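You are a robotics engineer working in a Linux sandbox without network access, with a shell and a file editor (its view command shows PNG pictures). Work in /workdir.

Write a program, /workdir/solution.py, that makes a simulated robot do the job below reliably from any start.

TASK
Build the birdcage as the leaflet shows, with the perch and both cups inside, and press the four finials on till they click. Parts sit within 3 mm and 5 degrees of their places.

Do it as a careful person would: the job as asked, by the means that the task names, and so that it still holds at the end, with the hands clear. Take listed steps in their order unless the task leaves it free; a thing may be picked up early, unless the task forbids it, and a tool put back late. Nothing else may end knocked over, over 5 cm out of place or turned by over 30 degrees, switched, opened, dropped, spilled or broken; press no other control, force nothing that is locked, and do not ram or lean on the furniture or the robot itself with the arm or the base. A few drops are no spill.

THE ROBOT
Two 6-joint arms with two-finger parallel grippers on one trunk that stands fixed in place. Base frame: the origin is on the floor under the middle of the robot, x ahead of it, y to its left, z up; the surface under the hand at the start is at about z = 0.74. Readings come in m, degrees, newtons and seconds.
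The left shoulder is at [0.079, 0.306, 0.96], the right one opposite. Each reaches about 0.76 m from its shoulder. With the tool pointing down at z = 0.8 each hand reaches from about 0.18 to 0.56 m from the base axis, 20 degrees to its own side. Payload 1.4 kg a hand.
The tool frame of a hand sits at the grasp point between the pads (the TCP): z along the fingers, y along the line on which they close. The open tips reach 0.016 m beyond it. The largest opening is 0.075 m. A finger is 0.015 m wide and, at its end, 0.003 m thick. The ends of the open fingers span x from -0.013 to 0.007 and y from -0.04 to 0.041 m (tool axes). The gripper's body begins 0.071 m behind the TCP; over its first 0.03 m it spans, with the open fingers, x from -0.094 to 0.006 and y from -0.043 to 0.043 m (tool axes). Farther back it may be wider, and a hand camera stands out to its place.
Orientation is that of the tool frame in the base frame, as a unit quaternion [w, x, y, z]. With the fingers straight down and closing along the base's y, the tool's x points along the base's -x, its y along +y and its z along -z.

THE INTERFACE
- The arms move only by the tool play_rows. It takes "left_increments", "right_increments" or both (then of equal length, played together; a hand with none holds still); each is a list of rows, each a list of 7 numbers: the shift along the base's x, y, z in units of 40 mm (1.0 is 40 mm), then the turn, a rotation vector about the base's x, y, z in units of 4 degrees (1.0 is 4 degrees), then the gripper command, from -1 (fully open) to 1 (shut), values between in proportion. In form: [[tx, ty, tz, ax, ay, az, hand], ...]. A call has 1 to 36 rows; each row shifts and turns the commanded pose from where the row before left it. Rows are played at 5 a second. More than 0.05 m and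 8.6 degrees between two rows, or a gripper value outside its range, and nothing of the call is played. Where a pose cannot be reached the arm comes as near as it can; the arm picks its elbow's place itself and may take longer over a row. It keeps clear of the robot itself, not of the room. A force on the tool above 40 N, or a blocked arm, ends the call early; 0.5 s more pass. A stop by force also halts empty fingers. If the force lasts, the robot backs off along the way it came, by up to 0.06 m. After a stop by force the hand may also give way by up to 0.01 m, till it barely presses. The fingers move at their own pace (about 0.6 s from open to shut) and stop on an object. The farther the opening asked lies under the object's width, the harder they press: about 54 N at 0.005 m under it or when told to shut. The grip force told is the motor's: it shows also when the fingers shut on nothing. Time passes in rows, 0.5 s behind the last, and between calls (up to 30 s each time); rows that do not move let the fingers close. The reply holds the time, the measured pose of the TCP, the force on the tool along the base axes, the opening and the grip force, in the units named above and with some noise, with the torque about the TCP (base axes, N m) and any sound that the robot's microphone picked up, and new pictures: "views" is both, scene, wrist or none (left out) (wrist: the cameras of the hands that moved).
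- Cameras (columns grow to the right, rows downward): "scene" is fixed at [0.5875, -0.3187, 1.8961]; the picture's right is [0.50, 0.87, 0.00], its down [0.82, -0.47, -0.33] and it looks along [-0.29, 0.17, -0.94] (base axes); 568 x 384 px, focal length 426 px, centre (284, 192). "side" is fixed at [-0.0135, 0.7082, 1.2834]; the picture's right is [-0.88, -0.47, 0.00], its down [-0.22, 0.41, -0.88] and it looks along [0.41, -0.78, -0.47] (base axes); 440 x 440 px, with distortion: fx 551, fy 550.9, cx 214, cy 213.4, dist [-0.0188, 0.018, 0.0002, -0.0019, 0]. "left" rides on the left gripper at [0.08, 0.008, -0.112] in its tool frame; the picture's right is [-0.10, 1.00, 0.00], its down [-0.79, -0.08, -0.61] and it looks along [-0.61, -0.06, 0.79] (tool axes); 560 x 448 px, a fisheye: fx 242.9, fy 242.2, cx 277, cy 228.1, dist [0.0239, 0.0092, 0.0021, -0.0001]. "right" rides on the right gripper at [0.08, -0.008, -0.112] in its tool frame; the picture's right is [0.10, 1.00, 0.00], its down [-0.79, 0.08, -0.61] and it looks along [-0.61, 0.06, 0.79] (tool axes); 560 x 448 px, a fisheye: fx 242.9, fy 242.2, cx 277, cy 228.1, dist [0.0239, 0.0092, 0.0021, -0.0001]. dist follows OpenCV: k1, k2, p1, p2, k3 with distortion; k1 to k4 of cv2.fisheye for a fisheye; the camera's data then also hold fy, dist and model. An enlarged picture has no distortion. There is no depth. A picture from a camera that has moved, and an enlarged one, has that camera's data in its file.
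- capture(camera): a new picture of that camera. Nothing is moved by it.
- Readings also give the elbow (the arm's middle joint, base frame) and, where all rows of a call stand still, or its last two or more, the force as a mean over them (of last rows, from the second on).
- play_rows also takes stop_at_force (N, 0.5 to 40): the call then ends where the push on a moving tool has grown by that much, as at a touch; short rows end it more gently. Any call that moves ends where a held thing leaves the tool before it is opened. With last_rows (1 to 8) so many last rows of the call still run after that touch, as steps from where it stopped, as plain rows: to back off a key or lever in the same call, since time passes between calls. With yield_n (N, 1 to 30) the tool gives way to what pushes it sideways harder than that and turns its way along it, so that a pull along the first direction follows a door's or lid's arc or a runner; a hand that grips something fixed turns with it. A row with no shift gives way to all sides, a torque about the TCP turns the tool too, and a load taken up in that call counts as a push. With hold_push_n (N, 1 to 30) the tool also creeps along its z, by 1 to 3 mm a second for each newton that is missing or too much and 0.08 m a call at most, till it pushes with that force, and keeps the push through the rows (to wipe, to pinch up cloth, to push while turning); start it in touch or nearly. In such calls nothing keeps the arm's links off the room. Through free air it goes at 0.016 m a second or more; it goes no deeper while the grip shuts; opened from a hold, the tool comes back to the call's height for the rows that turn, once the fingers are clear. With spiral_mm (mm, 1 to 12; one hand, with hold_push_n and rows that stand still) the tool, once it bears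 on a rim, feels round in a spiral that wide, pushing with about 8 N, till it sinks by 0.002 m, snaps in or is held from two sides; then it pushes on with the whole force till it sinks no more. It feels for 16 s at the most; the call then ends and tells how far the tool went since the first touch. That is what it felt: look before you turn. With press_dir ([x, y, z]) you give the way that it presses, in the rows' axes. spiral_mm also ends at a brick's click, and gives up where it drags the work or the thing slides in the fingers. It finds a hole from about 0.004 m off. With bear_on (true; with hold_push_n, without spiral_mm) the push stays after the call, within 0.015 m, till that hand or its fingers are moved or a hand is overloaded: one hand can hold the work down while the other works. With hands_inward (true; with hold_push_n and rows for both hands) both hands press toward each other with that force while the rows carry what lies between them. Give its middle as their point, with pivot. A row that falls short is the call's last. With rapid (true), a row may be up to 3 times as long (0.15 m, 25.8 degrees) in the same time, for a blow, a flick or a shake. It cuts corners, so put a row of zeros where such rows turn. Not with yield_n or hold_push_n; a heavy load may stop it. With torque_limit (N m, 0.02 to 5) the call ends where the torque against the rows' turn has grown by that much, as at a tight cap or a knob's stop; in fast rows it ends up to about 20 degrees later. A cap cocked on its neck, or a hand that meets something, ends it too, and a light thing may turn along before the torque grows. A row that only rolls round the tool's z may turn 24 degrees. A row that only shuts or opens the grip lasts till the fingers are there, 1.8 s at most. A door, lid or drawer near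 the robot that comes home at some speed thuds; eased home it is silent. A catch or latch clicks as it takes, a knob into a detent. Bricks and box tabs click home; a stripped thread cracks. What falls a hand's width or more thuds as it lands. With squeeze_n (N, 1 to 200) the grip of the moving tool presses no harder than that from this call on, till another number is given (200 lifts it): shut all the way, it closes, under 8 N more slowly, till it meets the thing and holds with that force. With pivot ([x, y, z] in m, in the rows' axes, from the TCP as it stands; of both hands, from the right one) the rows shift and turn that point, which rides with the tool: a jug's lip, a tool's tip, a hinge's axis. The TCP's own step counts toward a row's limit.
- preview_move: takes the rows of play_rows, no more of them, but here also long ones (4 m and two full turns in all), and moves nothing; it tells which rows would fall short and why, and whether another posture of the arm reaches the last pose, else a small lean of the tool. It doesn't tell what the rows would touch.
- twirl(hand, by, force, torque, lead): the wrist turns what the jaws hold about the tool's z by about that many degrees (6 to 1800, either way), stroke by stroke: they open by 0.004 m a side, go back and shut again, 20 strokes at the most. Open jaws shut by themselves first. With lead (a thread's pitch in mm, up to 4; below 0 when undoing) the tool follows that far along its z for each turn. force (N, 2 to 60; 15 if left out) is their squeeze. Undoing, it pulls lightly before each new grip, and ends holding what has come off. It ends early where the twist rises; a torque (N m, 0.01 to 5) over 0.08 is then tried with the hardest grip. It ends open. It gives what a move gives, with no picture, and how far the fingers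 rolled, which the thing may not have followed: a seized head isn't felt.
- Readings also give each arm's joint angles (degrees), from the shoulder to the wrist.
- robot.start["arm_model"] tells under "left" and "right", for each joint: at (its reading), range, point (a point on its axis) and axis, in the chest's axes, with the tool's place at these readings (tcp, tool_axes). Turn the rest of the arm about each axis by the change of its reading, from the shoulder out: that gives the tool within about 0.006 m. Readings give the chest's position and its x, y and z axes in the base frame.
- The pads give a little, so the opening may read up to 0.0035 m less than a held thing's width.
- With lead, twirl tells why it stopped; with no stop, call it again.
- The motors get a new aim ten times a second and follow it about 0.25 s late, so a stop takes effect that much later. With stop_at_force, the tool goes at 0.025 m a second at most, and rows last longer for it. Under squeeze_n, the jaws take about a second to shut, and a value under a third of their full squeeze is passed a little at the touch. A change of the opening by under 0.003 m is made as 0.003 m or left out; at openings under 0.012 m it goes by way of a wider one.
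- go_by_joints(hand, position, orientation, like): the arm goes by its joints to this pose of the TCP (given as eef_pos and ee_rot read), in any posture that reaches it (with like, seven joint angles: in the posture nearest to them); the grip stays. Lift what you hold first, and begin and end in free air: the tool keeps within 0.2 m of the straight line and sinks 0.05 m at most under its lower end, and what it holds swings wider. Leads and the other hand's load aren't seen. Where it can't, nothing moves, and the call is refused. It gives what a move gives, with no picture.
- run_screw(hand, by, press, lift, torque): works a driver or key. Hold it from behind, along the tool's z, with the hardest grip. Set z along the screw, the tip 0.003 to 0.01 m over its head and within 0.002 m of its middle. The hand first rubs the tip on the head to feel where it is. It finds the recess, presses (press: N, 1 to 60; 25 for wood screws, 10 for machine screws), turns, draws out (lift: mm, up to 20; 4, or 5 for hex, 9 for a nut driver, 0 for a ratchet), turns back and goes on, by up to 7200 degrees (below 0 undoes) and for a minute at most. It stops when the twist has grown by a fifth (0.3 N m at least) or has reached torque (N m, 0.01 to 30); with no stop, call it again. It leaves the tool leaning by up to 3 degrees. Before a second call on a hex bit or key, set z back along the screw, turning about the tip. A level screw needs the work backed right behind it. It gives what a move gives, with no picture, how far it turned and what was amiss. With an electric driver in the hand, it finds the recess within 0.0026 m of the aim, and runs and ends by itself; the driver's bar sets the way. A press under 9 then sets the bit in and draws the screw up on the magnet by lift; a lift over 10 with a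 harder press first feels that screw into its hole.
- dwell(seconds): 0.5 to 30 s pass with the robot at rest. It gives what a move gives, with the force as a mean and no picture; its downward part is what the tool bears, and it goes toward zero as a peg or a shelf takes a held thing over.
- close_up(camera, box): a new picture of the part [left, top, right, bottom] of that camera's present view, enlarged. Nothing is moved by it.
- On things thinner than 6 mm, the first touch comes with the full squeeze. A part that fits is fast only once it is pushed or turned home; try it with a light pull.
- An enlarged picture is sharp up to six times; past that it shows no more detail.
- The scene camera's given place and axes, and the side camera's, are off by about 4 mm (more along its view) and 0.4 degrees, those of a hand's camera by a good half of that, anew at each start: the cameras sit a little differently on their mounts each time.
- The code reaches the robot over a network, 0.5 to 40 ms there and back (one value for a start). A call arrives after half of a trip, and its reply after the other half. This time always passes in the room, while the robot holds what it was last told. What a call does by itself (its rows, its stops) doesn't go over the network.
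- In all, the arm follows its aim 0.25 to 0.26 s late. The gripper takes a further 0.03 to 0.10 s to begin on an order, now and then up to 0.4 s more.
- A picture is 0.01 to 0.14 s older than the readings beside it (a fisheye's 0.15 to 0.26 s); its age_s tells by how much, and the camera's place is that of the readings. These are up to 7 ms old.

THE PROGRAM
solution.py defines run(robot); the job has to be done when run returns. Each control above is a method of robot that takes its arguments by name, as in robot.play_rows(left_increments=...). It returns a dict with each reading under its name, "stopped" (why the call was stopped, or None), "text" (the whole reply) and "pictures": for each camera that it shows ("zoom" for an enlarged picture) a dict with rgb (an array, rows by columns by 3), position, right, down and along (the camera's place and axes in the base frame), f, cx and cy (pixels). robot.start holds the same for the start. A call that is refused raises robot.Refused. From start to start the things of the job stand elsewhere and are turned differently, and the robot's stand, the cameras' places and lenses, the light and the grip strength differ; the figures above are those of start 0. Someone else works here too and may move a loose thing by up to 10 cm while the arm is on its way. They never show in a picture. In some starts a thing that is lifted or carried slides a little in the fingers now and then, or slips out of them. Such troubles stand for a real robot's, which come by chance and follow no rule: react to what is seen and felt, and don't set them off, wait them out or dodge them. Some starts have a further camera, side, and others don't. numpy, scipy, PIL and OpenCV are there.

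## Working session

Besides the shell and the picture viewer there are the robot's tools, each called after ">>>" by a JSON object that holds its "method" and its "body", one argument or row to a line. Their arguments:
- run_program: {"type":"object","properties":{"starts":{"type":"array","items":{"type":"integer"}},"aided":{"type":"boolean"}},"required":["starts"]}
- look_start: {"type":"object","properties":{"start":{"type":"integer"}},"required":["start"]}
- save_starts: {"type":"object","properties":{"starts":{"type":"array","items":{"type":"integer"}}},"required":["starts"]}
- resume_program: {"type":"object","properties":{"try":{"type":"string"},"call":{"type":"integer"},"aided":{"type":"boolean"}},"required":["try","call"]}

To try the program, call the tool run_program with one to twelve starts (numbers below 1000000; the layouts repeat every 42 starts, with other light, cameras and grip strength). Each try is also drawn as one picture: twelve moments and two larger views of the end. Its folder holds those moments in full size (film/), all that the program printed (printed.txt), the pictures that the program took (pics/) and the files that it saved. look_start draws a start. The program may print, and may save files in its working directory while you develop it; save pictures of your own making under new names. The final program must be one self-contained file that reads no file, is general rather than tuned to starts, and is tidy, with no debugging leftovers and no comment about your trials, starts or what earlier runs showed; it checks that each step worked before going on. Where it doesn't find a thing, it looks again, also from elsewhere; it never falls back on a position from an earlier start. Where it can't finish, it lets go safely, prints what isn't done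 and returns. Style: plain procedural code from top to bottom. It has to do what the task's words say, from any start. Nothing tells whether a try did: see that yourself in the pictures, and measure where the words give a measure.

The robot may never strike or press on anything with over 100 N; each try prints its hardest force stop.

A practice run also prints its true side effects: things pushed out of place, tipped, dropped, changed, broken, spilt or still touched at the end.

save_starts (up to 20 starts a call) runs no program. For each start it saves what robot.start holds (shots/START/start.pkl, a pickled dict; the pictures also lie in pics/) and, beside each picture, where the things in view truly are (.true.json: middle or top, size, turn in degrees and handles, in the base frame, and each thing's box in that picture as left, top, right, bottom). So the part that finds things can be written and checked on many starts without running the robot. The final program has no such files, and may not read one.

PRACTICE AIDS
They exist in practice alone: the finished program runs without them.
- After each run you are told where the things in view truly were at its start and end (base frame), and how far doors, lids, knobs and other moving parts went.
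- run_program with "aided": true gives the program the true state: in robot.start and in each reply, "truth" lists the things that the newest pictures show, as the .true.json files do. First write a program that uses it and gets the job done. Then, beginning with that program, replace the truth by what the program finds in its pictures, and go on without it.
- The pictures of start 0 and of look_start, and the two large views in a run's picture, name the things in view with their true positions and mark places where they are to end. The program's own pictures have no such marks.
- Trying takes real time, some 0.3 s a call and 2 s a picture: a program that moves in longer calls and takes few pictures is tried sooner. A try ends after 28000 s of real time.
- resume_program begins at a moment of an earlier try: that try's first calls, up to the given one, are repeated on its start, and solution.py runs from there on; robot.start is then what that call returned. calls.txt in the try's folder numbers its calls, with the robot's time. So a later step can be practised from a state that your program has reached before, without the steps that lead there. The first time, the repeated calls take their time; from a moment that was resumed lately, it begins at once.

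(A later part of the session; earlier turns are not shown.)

View /workdir/my/a.png

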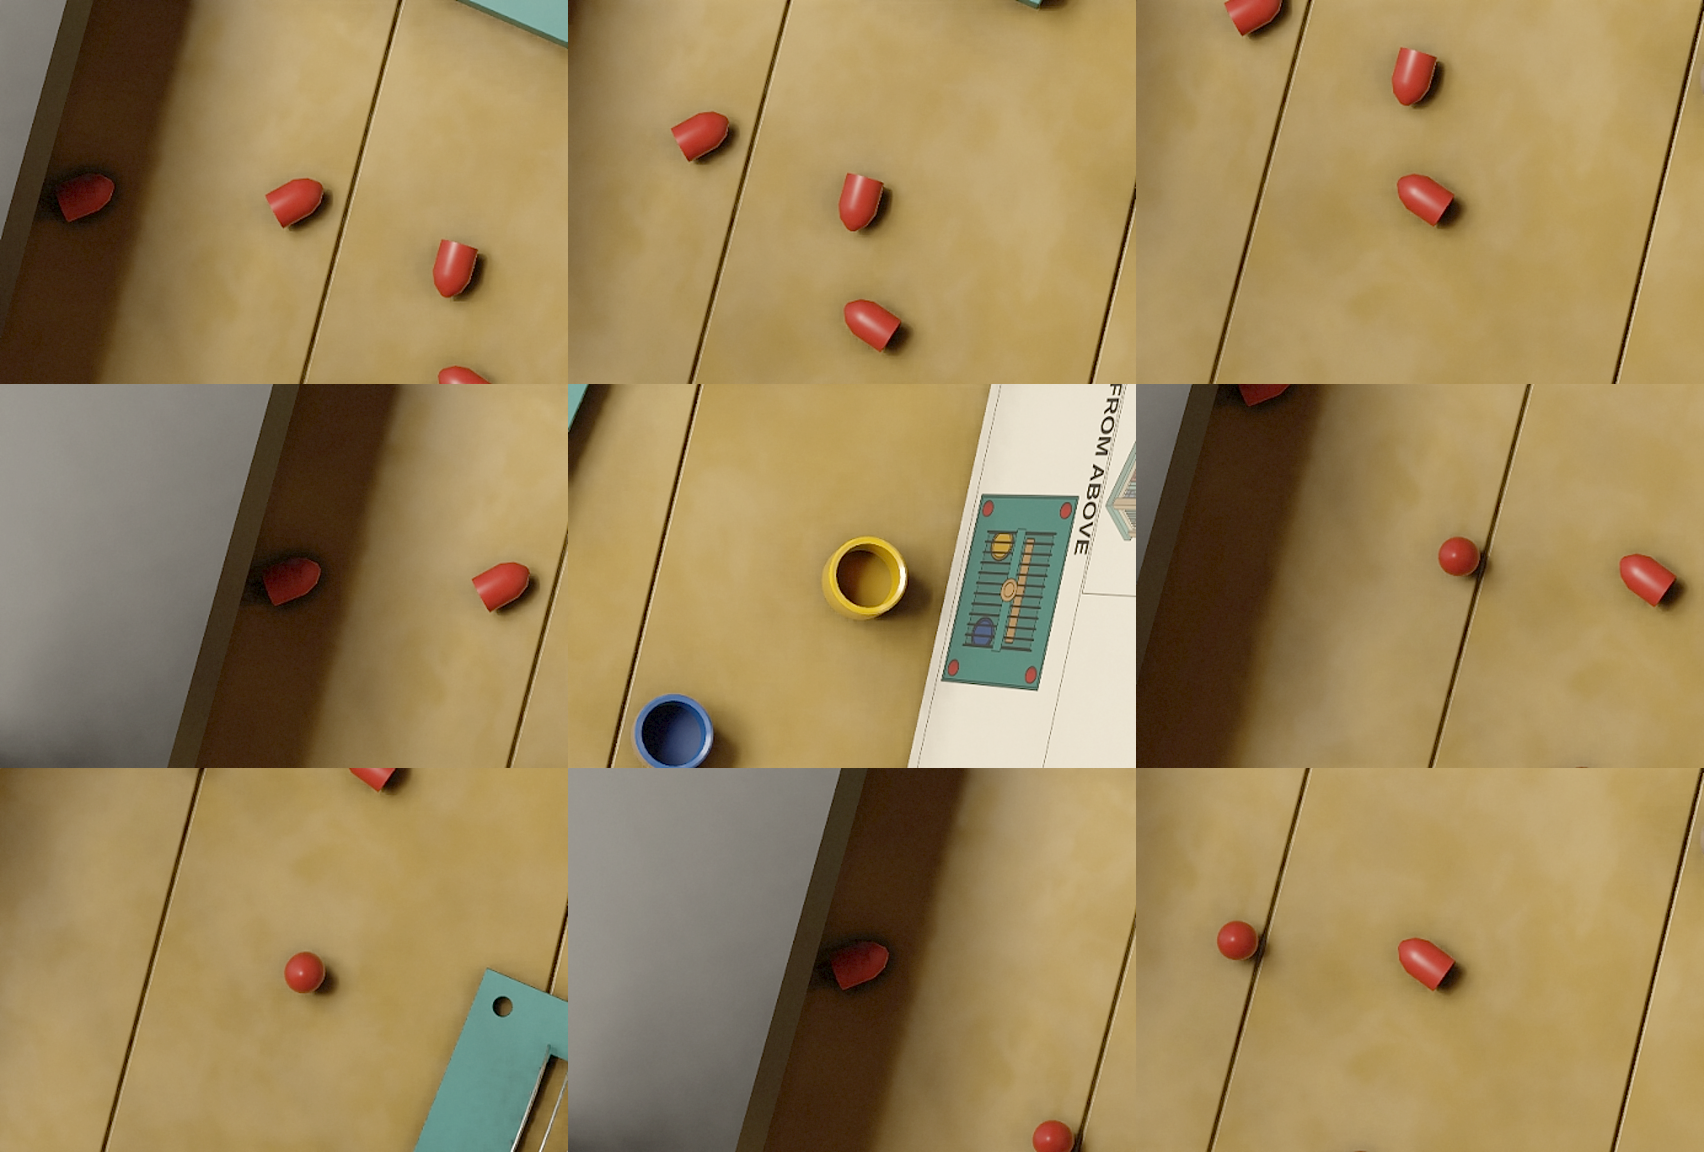

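```bash
cd /workdir && wc -l src/* && cat src/70_planning*
```

```text
    84 src/10_geometry.py
    14 src/15_colours.py
    79 src/20_shapes.py
   199 src/25_parts.py
   128 src/30_arms.py
   250 src/40_vision.py
   210 src/50_motion.py
   116 src/55_looking.py
   194 src/60_survey.py
    99 src/62_fallen.py
    29 src/64_survey.py
   332 src/70_planning.py
   225 src/75_handling.py
   239 src/80_fitting.py
   131 src/90_job.py
  2329 total
# ---------------------------------------------------------------- choosing grasps and places

HOVER = 0.05        # how far over a thing the open hand stops to look at it
CLEAR = 0.025       # how far over its seat's mouth a part is brought
TILTS = np.array([pointing(0, tilt) for tilt in np.arange(-180, 180, 5) * DEG])
PINCH_TILTS = np.array([pointing(0, side * tilt) @ shift(side * np.cos(tilt) * 6 * MM * X)      # by the lower corner
                        for side in (1, -1) for tilt in np.array([35, 45, 55, 70, 90, 110, 130]) * DEG])


def grasps_of(name, T, askew=False):
    """Tool poses in a thing's frame that close about level and come from above while it stands at T.

    Askew, they take no heed of how it is turned."""
    grip, upright = grip_of(name), turn(-rotation_of(T) * bool(askew))
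    heights = (0.6, 1, 1.35) if toppled(name) else (1,)
    points = {tuple(grip['point'] * [side, 1, height]) for side in (1, -1) for height in heights}
    yaws = np.array([shift(point) @ upright @ turn(yaw * Z) for point in points for yaw in grip['yaws']])
    grasps = np.vstack(yaws[:, None] @ (PINCH_TILTS if toppled(name) else TILTS) @ shift(-grip['pad']))
    tools, slope = T @ grasps, 0.72 if name in tumbled() else 0.27
    return grasps[(np.abs(tools[:, 2, 1]) < slope) & (tools[:, 2, 2] < -0.55)]


def raised(tools, height):
    """Tool poses higher up by so much; those by the robot's platform are drawn away from it as well."""
    result = np.array(tools)
    result[..., :3, 3] += height * (Z + X * np.clip((0.21 - tools[..., 0, 3:]) / 0.03, 0, 1))
    return result


def ease(hand, tools, height):
    """How well tool poses, and the way up from them, suit an arm; below -5 they cannot be taken.

    An arm that is nearly stretched out has little reach in hand, and wobbles."""
    low, high = posture(hand, tools), posture(hand, raised(tools, height))
    free, elbow = np.minimum(leeway(low), leeway(high)), np.minimum(low[..., 2], high[..., 2])
    tilt = np.arctan2(-tools[..., 2, 0], -tools[..., 2, 2])
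    score = np.minimum(free / (25 * DEG), 1) - 0.5 * (tilt / (45 * DEG) - 0.25) ** 2 - 2 * np.abs(tools[..., 2, 1])
    score -= (np.clip(62 * DEG - elbow, 0, 1) / (25 * DEG)) ** 2
    return np.where((free > 4 * DEG) & (np.abs(tilt) < 56 * DEG), score, -9)


def roominess(hand, tools, height, opening, bodies):
    """The same for the room round the hand."""
    way = np.array([raised(tools, h) for h in np.linspace(0, height, int(height / 0.03) + 2)])
    room = room_for(hand, posture(hand, way), opening, bodies).min(0)
    return np.where(room > 2.5 * MM, np.minimum(room / (8 * MM), 1), -9)


def blindness(hand, tools, points, bodies):
    """How nearly the bodies hide these points from the hand's camera at these tool poses, from 0 to 1."""
    lenses, points = (tools @ ARMS[hand]['mount'])[:, None, :3, 3], points[:, None]
    sight = points + np.linspace(0.15, 0.9, 14)[:, None] * (lenses - points)
    return np.clip(1 - gap(np.pad(sight, ((0, 0), (0, 0), (0, 1))), bodies) / 0.01, 0, 1)


def shunned(tools):
    """How like these tool poses are to grasps that have failed."""
    return sum(np.exp(-((tools - T) ** 2 * [1, 1, 1, 600]).sum((-1, -2)) / 0.6) for T in SPOILT)


def plan_move(name, goals, drop, costs=0.0, askew=0.0):
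    """The best hand, grasp and goal for lifting a thing and lowering it by so much to a goal.

    Askew is how much wider the hand opens in order to pinch it whichever way it lies."""
    start, goals, opening, plans = THINGS[name], np.array(goals), grip_of(name)['opening'] + askew, []
    for hand in ARMS:
        grasps = grasps_of(name, start, askew)
        grasps = grasps[ease(hand, start @ grasps, HOVER) > -5]
        score = ease(hand, goals[:, None] @ grasps, drop) - np.reshape(costs, (-1, 1))
        score += ease(hand, start @ grasps, HOVER) - np.minimum(0.7 * shunned(start @ grasps), 2.5)
        useful = np.nonzero(score.max(0) > -5)[0]
        if not len(useful):
            continue
        bodies = obstacles(name) if name == 'floor' or name in PANELS and toppled(name) else obstacles()
        score[:, useful] += roominess(hand, start @ grasps[useful], HOVER, opening, bodies)
        order = np.argsort(-score, axis=None)[:min((score > -4).sum(), 3000)]
        for first in range(0, len(order), 200):
            goal, grasp = np.unravel_index(order[first:first + 200], score.shape)
            tools = goals[goal] @ grasps[grasp]
            total = score[goal, grasp] + roominess(hand, tools, drop, opening, obstacles(name))
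            if name not in PANELS:
                up = grip_of(name)['depth'] * Z
                total -= blindness(hand, shift(up) @ tools, goals[goal, :3, 3] + up / 3, obstacles(name)[1:])
            k = total.argmax()
            if total[k] > -4:
                plans.append({'score': total[k], 'name': name, 'hand': hand, 'grasp': grasps[grasp[k]],
                              'goal': goals[goal[k]], 'askew': askew})
                break
    return best_of(plans)


def best_of(plans):
    return max(filter(None, plans), key=lambda plan: plan['score'], default=None)


def approach_of(name):
    """How high over its seat a part arrives: a panel has to pass the posts' pins too."""
    return grip_of(name)['depth'] + CLEAR + (0.015 if name in PANELS else 0)


def reach(name, floors):
    """For floor poses and each of a part's seats, how well the best grasp suits both taking and fitting."""
    goals = floors[:, None, None] @ SEATS[kind_of(name)]
    result = np.full(goals.shape[:3], -9.0)
    for hand in ARMS:
        grasps = grasps_of(name, THINGS[name])
        taking = ease(hand, THINGS[name] @ grasps, HOVER)
        for grasp, score in zip(grasps[taking > -5], taking[taking > -5]):
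            result = np.maximum(result, np.minimum(score, ease(hand, goals @ grasp, approach_of(name))))
    return result.max(-1)


def worst_reach(names, floors, free):
    """How well like parts can be shared out among these seats, judged by the hardest one."""
    table = [reach(name, floors) for name in names]
    return np.max([np.min([np.ones(len(floors))] + [row[:, k] for row, k in zip(table, order)], 0)
                   for order in itertools.permutations(free, len(names))], 0)


def free_seats(name):
    taken = [T[:3, 3] for T in PLACED.values()] + [np.ones(3)]
    return [k for k, seat in enumerate(SEATS[kind_of(name)]) if norm(taken - seat[0, :3, 3]).min() > MM]


@contextlib.contextmanager
def imagining(floor, placed):
    """Plan as if the floor lay at this pose with these further parts, as {name: seat}, built in."""
    saved = dict(THINGS), dict(PLACED)
    PLACED.update(placed)
    THINGS.update({name: floor @ seat for name, seat in PLACED.items()}, floor=floor)
    yield
    for table, entries in zip((THINGS, PLACED), saved):
        table.clear()
        table.update(entries)


def rehearse(names, known):
    """Plans that fit all these parts, in the order whose hardest move is the easiest; none if they cannot be."""
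    key = tuple((name, *free_seats(name)) for name in names)
    if key not in known:
        orders, floor = [], THINGS['floor']
        firsts = [name for name in names if name in FALLEN] or names
        for name, k in [(name, k) for name in firsts for k in free_seats(name)]:
            plan = plan_move(name, floor @ SEATS[kind_of(name)][k], approach_of(name))
            if plan:
                with imagining(floor, {name: inv(floor) @ plan['goal']}):
                    orders.append([plan] + rehearse([like for like in names if like != name], known))
        known[key] = max((plans for plans in orders if len(plans) == len(names)), key=merit, default=[])
    return known[key]


def merit(plans):
    scores = [plan['score'] for plan in plans] or [-9]
    return min(scores) + 0.1 * np.mean(scores)


def footprint(T, margin):
    """The floor's place and the room round it, as a body."""
    return bulk(((-106 - margin, -81 - margin, 0), (106 + margin, 81 + margin, 200))), T


def floor_places():
    """Poses in front of the robot where the floor would be clear of all big things."""
    floors = np.array([place(x, y, TABLE, yaw * DEG) for x in np.arange(0.28, 0.43, 0.02)
                       for y in np.arange(-0.2, 0.15, 0.02) for yaw in range(0, 360, 15)])
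    balls = carried(floors, part_balls(SHAPES['floor']))
    room = gap(balls, bodies_of(name for name in THINGS if name not in ['floor', *CUPS, *FINIALS]))
    return floors[(room > 0.018) & (balls[..., 0].min(1) > 0.215)]


def rehearse_cage(floor):
    """The merit of the hardest step of building the cage on a floor that lies at this pose."""
    placed, merits = {}, []
    for step in (['perch'], POSTS, PANELS[:3], ['door panel'], ['roof']):
        with imagining(floor, placed):
            plans = rehearse(step, {})
        placed.update({plan['name']: inv(floor) @ plan['goal'] for plan in plans})
        merits.append(merit(plans))
    return min(merits)


def work_place():
    """Where the floor should lie so that the arms can bring every part to its seat."""
    floors = floor_places()
    score = worst_reach(POSTS, floors, range(4))
    best = np.argsort(-score)[:150]
    floors, score = floors[best], score[best]
    for names in (['perch'], ['long panel'], ['door panel'], ['short panel 1', 'short panel 2'], ['roof']):
        score = np.minimum(score, worst_reach(names, floors, range(len(names))))
    score = np.minimum(score, [handiness(FINIALS[0], shift(-0.25 * Y) @ T[None], T)[0] for T in floors])
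    score += [0.1 * np.clip((plan_move('floor', [T], 0.03) or {'score': 0})['score'] / 3, 0, 1) for T in floors]
    rehearsed = []
    for k in np.argsort(-score)[:10]:
        rehearsed.append((rehearse_cage(floors[k]), k))
        if max(rehearsed)[0] > 3.7 - 0.15 * len(rehearsed):
            break
    if max(rehearsed)[0] < -5:
        raise Trouble('there is no place to build the cage')
    return floors[max(rehearsed)[1]]


def plan_floor(goal):
    """Bring the floor to its place, or as near to it as one grasp allows."""
    floors = floor_places()
    floors = floors[gap(carried(floors, part_balls(SHAPES['floor'])), bodies_of(CUPS + FINIALS)) > 0.012]
    costs = 1.5 + 4 * norm(floors[:, :3, 3] - goal[:3, 3]) + 0.7 * norm(floors[:, :3, 0] - goal[:3, 0])
    return plan_move('floor', [goal, *floors], 0.03, np.r_[0, costs])


def handiness(name, spots, floor):
    """How well a round part could be brought from each of these spots to the hardest of its seats."""
    grasps = np.array([[shift(grip_of(name)['point']) @ pointing(yaw * DEG, tilt * DEG) for yaw in range(0, 360, 30)]
                       for tilt in (0, 15, 30, 45)])
    result = []
    for hand in ARMS:
        taking = ease(hand, spots[:, None, None] @ grasps, HOVER).max(-1)
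        fitting = ease(hand, floor @ SEATS[kind_of(name)][:, :1, None] @ grasps, approach_of(name)).max(-1)
        result.append(np.minimum(taking[:, None], fitting).max(-1))
    return np.max(result, 0).min(-1)


def room_round(name, floor):
    """What a small part has to keep out of: a cup the floor's place, a finial also the cage's shadow."""
    return footprint(floor, 70 if name in FINIALS else 15)


def lies(name):
    return THINGS[name][2, 2] < 0.7


def awkward(name, floor):
    """Whether a cup or a finial has to be moved before it can be fitted."""
    T = THINGS[name]
    near = gap(carried(T, part_balls(shape_of(name))), [room_round(name, floor)]) < 0
    return lies(name) or near or footing(name, T)[2, 3] > TABLE or handiness(name, T[None], floor)[0] < 0.2


def plan_aside(name, floor):
    """Stand a cup or a finial on an open, handy spot; a finial that is hard to stand up is first laid handier."""
    spots = np.array([place(x, y, TABLE) for x in np.arange(0.24, 0.56, 0.04) for y in np.arange(-0.56, 0.45, 0.04)])
    balls = carried(spots, np.array([[0, 0, 0, 0.03]]))
    room = gap(balls, bodies_of(thing for thing in THINGS if thing != name))
    free = (room > 0.012) & (gap(balls, [room_round(name, floor)]) > 0)
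    spots, room = spots[free], room[free]
    cost = 0.5 * norm(spots[:, :3, 3] - THINGS[name][:3, 3]) + 8 * np.maximum(0.04 - room, 0)
    cost += np.minimum(2 * (0.7 - np.minimum(handiness(name, spots, floor), 0.7)), 2)
    spots = np.vstack(spots[:, None] @ [turn(yaw * DEG * Z) for yaw in range(0, 360, 30)])
    cost = np.repeat(cost, 12)
    leans = np.array([0, 10, 20] if lies(name) else [0]) * DEG
    rests = np.array([shift(lying(name)[2, 3] * np.sin(lean) * Z) @ turn(lean * Y) for lean in leans])
    plan = plan_move(name, np.vstack(spots[:, None] @ rests), 0.03, np.ravel(cost[:, None] + 2 * leans))
    if not lies(name) or plan and plan['score'] > 1.5:
        return plan
    grasps, laid = grasps_of(name, lying(name)), spots @ lying(name)
    grasps = grasps[(rests[-1] @ grasps)[:, 2, 2] < -0.55]
    handy = np.max([np.minimum(ease(hand, laid[:, None] @ grasps, HOVER),
                               ease(hand, (spots @ rests[-1])[:, None] @ grasps, 0.03)).max(-1) for hand in ARMS], 0)
    cost += 2 * (1 - np.maximum(handy, -1)) + (norm(spots[:, :3, 3] - THINGS[name][:3, 3]) < 0.05)
    return best_of([plan, plan_move(name, laid, 0.03, cost)]) or plan_move(name, laid, 0.03, cost, 0.011)


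def onward(name, poses, grasps, goals, merits, drop):
    """How well a part could be brought from each of these poses to the best of the goals, by one of the grasps."""
    result = []
    for hand in ARMS:
        arriving = np.minimum(ease(hand, goals[:, None] @ grasps, drop), np.reshape(merits, (-1, 1))).max(0)
        tools = poses[:, None] @ grasps
        score = np.minimum(ease(hand, tools, HOVER), arriving)
        if (score > -1).any():
            score[score > -1] += roominess(hand, tools[score > -1], 0.01, 0.03, obstacles(name)) - 1
        result.append(score.max(-1))
    return np.max(result, 0)


def crowding(name, poses):
    """How near a part at these poses would be to other things or the table's edge: 0 in the open, 1 all but there."""
    balls = carried(poses, part_balls(shape_of(name)))
    inside = np.minimum(balls[..., 0] - 0.2, 0.48 - np.abs(balls[..., 1])).min(1)
    return (0.05 - np.minimum(gap(balls, bodies_of(thing for thing in THINGS if thing != name)), inside)) / 0.04


def open_places(name, lean, roll):
    spots = itertools.product(np.arange(0.26, 0.55, 0.04), np.arange(-0.44, 0.45, 0.04), range(0, 360, 30))
    poses = np.array([place(x, y, TABLE, yaw * DEG) for x, y, yaw in spots]) @ grounded(name, 0, lean, roll)
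    return poses[crowding(name, poses) < 0.75]


def stands_for(name):
    """Where a fallen part can be stood, and at what cost: a panel in a free slot, another part on the table."""
    if name in PANELS:
        slots = [THINGS['rack'] @ IN_RACK[slot] for slot in PANELS if slot not in racked()]
        return np.array([T @ turn(yaw * Z) for T in slots for yaw in (0, np.pi)]), 0
    stands = open_places(name, 0, 0)
    return stands, crowding(name, stands)


def plan_upright(name):
    """Stand a fallen part where it can be taken as usual; if it lies awkwardly for that, first lay it handier."""
    (stands, cost), floor = stands_for(name), THINGS['floor']
    goals = floor @ np.vstack(SEATS[kind_of(name)][free_seats(name)])
    with imagining(floor, {name: np.eye(4)}):
        grasps = grasps_of(name, np.eye(4))[::3]
        merits = onward(name, stands, grasps[np.abs(grasps[:, 2, 2]) > 0.7], goals, 0.8, approach_of(name)) - cost
    stands, merits = stands[merits > -1], merits[merits > -1]
    plan = plan_move(name, stands, 0.03, 1.5 * (0.8 - merits)) if len(stands) else None
    if plan and plan['score'] > 0.5 or not toppled(name) or not len(stands):
        return plan
    roll = 90 * DEG * round(np.arctan2(THINGS[name][2, 0], THINGS[name][2, 1]) / (90 * DEG))
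    laid = np.vstack([THINGS[name][None], open_places(name, 90 * DEG, roll)])
    grasps = grasps_of(name, grounded(name, 0, 90 * DEG, roll))
    merits = onward(name, laid, grasps, stands, merits, 0.03) - crowding(name, laid)
    better = merits > max(merits[0] + 0.2, -1)
    return better.any() and plan_move(name, laid[better], 0.03, -2 * merits[better]) or plan


def plan_pull(goal):
    """Where the floor cannot be gripped: how to draw it nearer by a recess, along a line through its middle."""
    floor, bodies, plans = THINGS['floor'], obstacles('floor'), []
    turns = np.array([pointing(yaw * DEG, tilt * DEG) for yaw in ROUND for tilt in (0, 10, 20, 30, 40)])
    for (x, y), length, hand in itertools.product(RECESSES.values(), (-0.1, -0.06, 0.06, 0.1), ARMS):
        way = floor[:3, :3] @ unit(np.array([x, y, 0.0])) * length
        if gap(carried(shift(way) @ floor, part_balls(SHAPES['floor'])), bodies[1:]) < 0.01:
            continue
        tools = shift(apply(floor, (x * MM, y * MM, (FLOOR_TOP - 6) * MM))) @ turns @ shift(-FINGERTIP)
        score = np.min([ease(hand, T, HOVER) + roominess(hand, T, HOVER, 0, bodies)
                        for T in (tools, shift(way) @ tools)], 0)
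        if score.max() > -4:
            plans.append({'score': score.max() + 30 * way @ unit(goal[:3, 3] - floor[:3, 3]), 'hand': hand,
                          'hook': inv(floor) @ tools[score.argmax()], 'way': way})
    return best_of(plans)
```

```bash
cd /workdir && cat src/30_arms* && cat my/g6.py
```

```text
# ---------------------------------------------------------------- the arms

SIDE = {'left': 1, 'right': -1}
LOWEST = np.array([-140, -88, 27, -88, -88, -118]) * DEG
HIGHEST = np.array([140, 118, 175, 88, 88, 118]) * DEG
LINKS = [(2, 1, (0.06, 0, 0.96)), (1, 1, (0.02, 0, 0)), (1, 1, (0, 0, 0.264)), (1, 1, (-0.06, 0, 0.245)),
         (0, -1, (0, 0, 0.074)), (2, 1, (0, 0, 0))]      # axis, its sense, place on the link before
WRIST_TO_TOOL = shift(0.044, 0, 0.1663)
STIFFNESS = np.array([400, 400, 400, 40, 25, 25])       # of the joints, N m per radian
WIDEST = 0.075
FINGERTIP = np.array([0.002, 0, 0.015])                 # in the tool's frame


def frames(hand, q):
    """The frames of the six joints and of the tool, for one posture or many."""
    q = np.asarray(q)
    T, result = shift(0, 0.3 * SIDE[hand], 0), []
    for k, (axis, sense, offset) in enumerate(LINKS):
        step = np.tile(shift(offset), q.shape[:-1] + (1, 1))
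        i, j = (axis + 1) % 3, (axis + 2) % 3
        step[..., i, i] = step[..., j, j] = np.cos(q[..., k])
        step[..., j, i] = sense * np.sin(q[..., k])
        step[..., i, j] = -step[..., j, i]
        T = T @ step
        result.append(T)
    return result + [T @ WRIST_TO_TOOL]


def joints(hand, T):
    """The posture for a tool pose; out of reach, its elbow angle is negative."""
    x, z = T[..., :3, 0], T[..., :3, 2]
    wrist = (T @ inv(WRIST_TO_TOOL))[..., :3, 3] - [0.06, 0.3 * SIDE[hand], 0.96]
    azimuth = np.arctan2(wrist[..., 1], wrist[..., 0])
    c, s = np.cos(azimuth), np.sin(azimuth)
    pitch = np.arctan2(z[..., 0] * c + z[..., 1] * s, z[..., 2]) % (2 * np.pi)
    yaw = np.arcsin(np.clip(z[..., 1] * c - z[..., 0] * s, -1, 1))
    ahead = np.stack([np.cos(pitch) * c, np.cos(pitch) * s, -np.sin(pitch)], -1)
    roll = np.arctan2((ahead * np.cross(x, z)).sum(-1), (ahead * x).sum(-1))
    out = np.hypot(wrist[..., 0], wrist[..., 1]) - 0.02 - 0.074 * np.sin(pitch)
    up = wrist[..., 2] - 0.074 * np.cos(pitch)
    upper, fore = 0.264, np.hypot(0.06, 0.245)
    cosine = (out ** 2 + up ** 2 - upper ** 2 - fore ** 2) / (2 * upper * fore)
    bent = np.arccos(np.clip(cosine, -1, 1))
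    shoulder = np.arctan2(out, up) - np.arctan2(fore * np.sin(bent), upper + fore * np.cos(bent))
    elbow = np.where(cosine > 1, -cosine, bent + np.arctan2(0.06, 0.245))
    return np.stack([azimuth, shoulder, elbow, pitch - shoulder - elbow, yaw, roll], -1)


def leeway(q):
    """How far a posture is from the joints' limits."""
    return np.minimum(q - LOWEST, HIGHEST - q).min(-1)


def pointing(yaw, tilt=0.0):
    """The tool pointing down, with its camera looking toward yaw and its fingers tilted that way."""
    return turn(yaw * Z) @ turn(-tilt * Y) @ np.diag([-1.0, 1, -1, 1])


def hand_balls(hand, opening):
    """Balls (x, y, z, radius) that fill the fingers but for their very tips, the body and the camera."""
    rows = [(6, 2, -10, 4, 3), (0, 2.7, -15, 4, 3), (-9, 3.5, -20, 3, 3), (-19, 5, -25, 1, 3),
            (-32, 8, -36, -2, 3), (-46, 11, -62, -5, 4), (-62, 13, -80, -7, 4)]
    balls = [(x, side * (opening / MM / 2 + r), z, r) for z, r, back, front, count in rows
             for x in np.linspace(back, front, count) for side in (1, -1)]
    balls += [(x, y, -85, 17) for x in (-78, -44, -10) for y in (-28, 0, 28)]
    balls += [(-44, 0, -110, 38), (-44, 0, -140, 42), (-44, 0, -170, 50)]
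    balls += [(78, 8 * SIDE[hand], -118, 23), (50, 0, -128, 14), (20, 0, -128, 14)]
    return np.array(balls) * MM


def arm_balls(hand, q):
    """Balls along the upper arm, the forearm and the wrist with its motor, for many postures."""
    links = frames(hand, q)
    f = [T[..., :3, 3] for T in links]
    middles = [f[a] + s * (f[a + 1] - f[a]) for a in (1, 2) for s in (0.25, 0.5, 0.75, 1)] + [(f[3] + f[4]) / 2]
    middles += [f[4] - out * links[3][..., :3, 0] for out in (0.05, 0.082)]
    radii = np.broadcast_to([[0.05]] * 9 + [[0.042]] * 2, np.shape(q)[:-1] + (11, 1))
    return np.concatenate([np.stack(middles, -2), radii], -1)


def part_balls(part):
    """Balls on a grid that fill a part's blocks."""
    balls = []
    for low, high in part['blocks']:
        r = min((high - low).min() / 2, 0.01)
        lines = [np.linspace(a + r, b - r, int(np.ceil((b - a - 2 * r) / 0.022 - 1e-6)) + 1) for a, b in zip(low, high)]
        balls += [(*middle, r) for middle in itertools.product(*lines)]
    return np.array(balls)


def carried(T, balls):
    """Balls moved by one pose or by many."""
    middles = balls[..., :3] @ np.swapaxes(T[..., :3, :3], -1, -2) + T[..., None, :3, 3]
    return np.concatenate([middles, np.broadcast_to(balls[..., 3:], middles.shape[:-1] + (1,))], -1)


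def gap(balls, bodies):
    """The least distance from each set of balls to the bodies, up to 0.05 m."""
    flat = balls.reshape(-1, 4)
    result = np.full(len(flat), 0.05)
    for part, T in bodies:
        local = (flat[:, :3] - T[:3, 3]) @ T[:3, :3]
        for low, high in part['blocks']:
            out = np.maximum(low - local, local - high)
            far = out.max(1)
            near = np.nonzero(far - flat[:, 3] < result)[0]
            distance = norm(np.maximum(out[near], 0)) + np.minimum(far[near], 0) - flat[near, 3]
            result[near] = np.minimum(result[near], distance)
    return result.reshape(balls.shape[:-1]).min(-1)


def bulk(*blocks):
    part = shape()
    for low, high in blocks:
        box(part, low, high)
    return finish(part, *blocks)


TABLE_TOP = (bulk(((-500, -2000, 0), (2000, 2000, TABLE / MM))), np.eye(4))
TRUNK = (bulk(((-150, -440, 807), (169, 440, 877)), ((-60, -45, 880), (50, 45, 1400))), np.eye(4))
SHOULDERS = (bulk(*[((-10, y - 65, 880), (130, y + 65, 1010)) for y in (-300, 300)]), np.eye(4))
PLATFORM = (bulk(((-150, -430, 810), (168, 430, 875))), np.eye(4))
ARM_BULK = {1: bulk(((-45, -50, -40), (45, 50, 300))), 2: bulk(((-100, -50, -40), (40, 50, 285))),
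            3: bulk(((-108, -35, 40), (40, 35, 108))),
            6: bulk(((-94, -50, -215), (6, 50, -50)), ((0, -25, -140), (95, 25, -100)),
                    ((-40, -25, -50), (6, 25, 14)))}      # by the index of the frame that carries it


exec(open('/workdir/tools/dev.py').read())
def load(run,n):
    for k,v in pickle.load(open(f'/workdir/runs/{run}/ck{n}.pkl','rb')).items():
        if k in globals(): globals()[k].clear(); (globals()[k].update if isinstance(v,(dict,set)) else globals()[k].extend)(v)
if __name__=='__main__':
  for run,n,name in (('034_start131',690,'post 4'),('034_start9',656,'post 1')):
    load(run,n); T=THINGS[name]; print(T.round(3), apply(T,middle_of(name)), len(SPOILT))
    g=grasps_of(name,T); hand='left'
    e=ease(hand,T@g,HOVER); ok=e>-5; print(len(g),ok.sum(),e[ok].round(2))
    ro=roominess(hand,T@g[ok],HOVER,grip_of(name)['opening'],obstacles()); print(ro.round(2))
    print('table room',(room_for(hand,posture(hand,T@g[ok]),grip_of(name)['opening'],[TABLE_TOP])/MM).round(0))
    t=time.time(); p=plan_upright(name); print(p and (p['score'],p['goal'].round(2)),time.time()-t)
```

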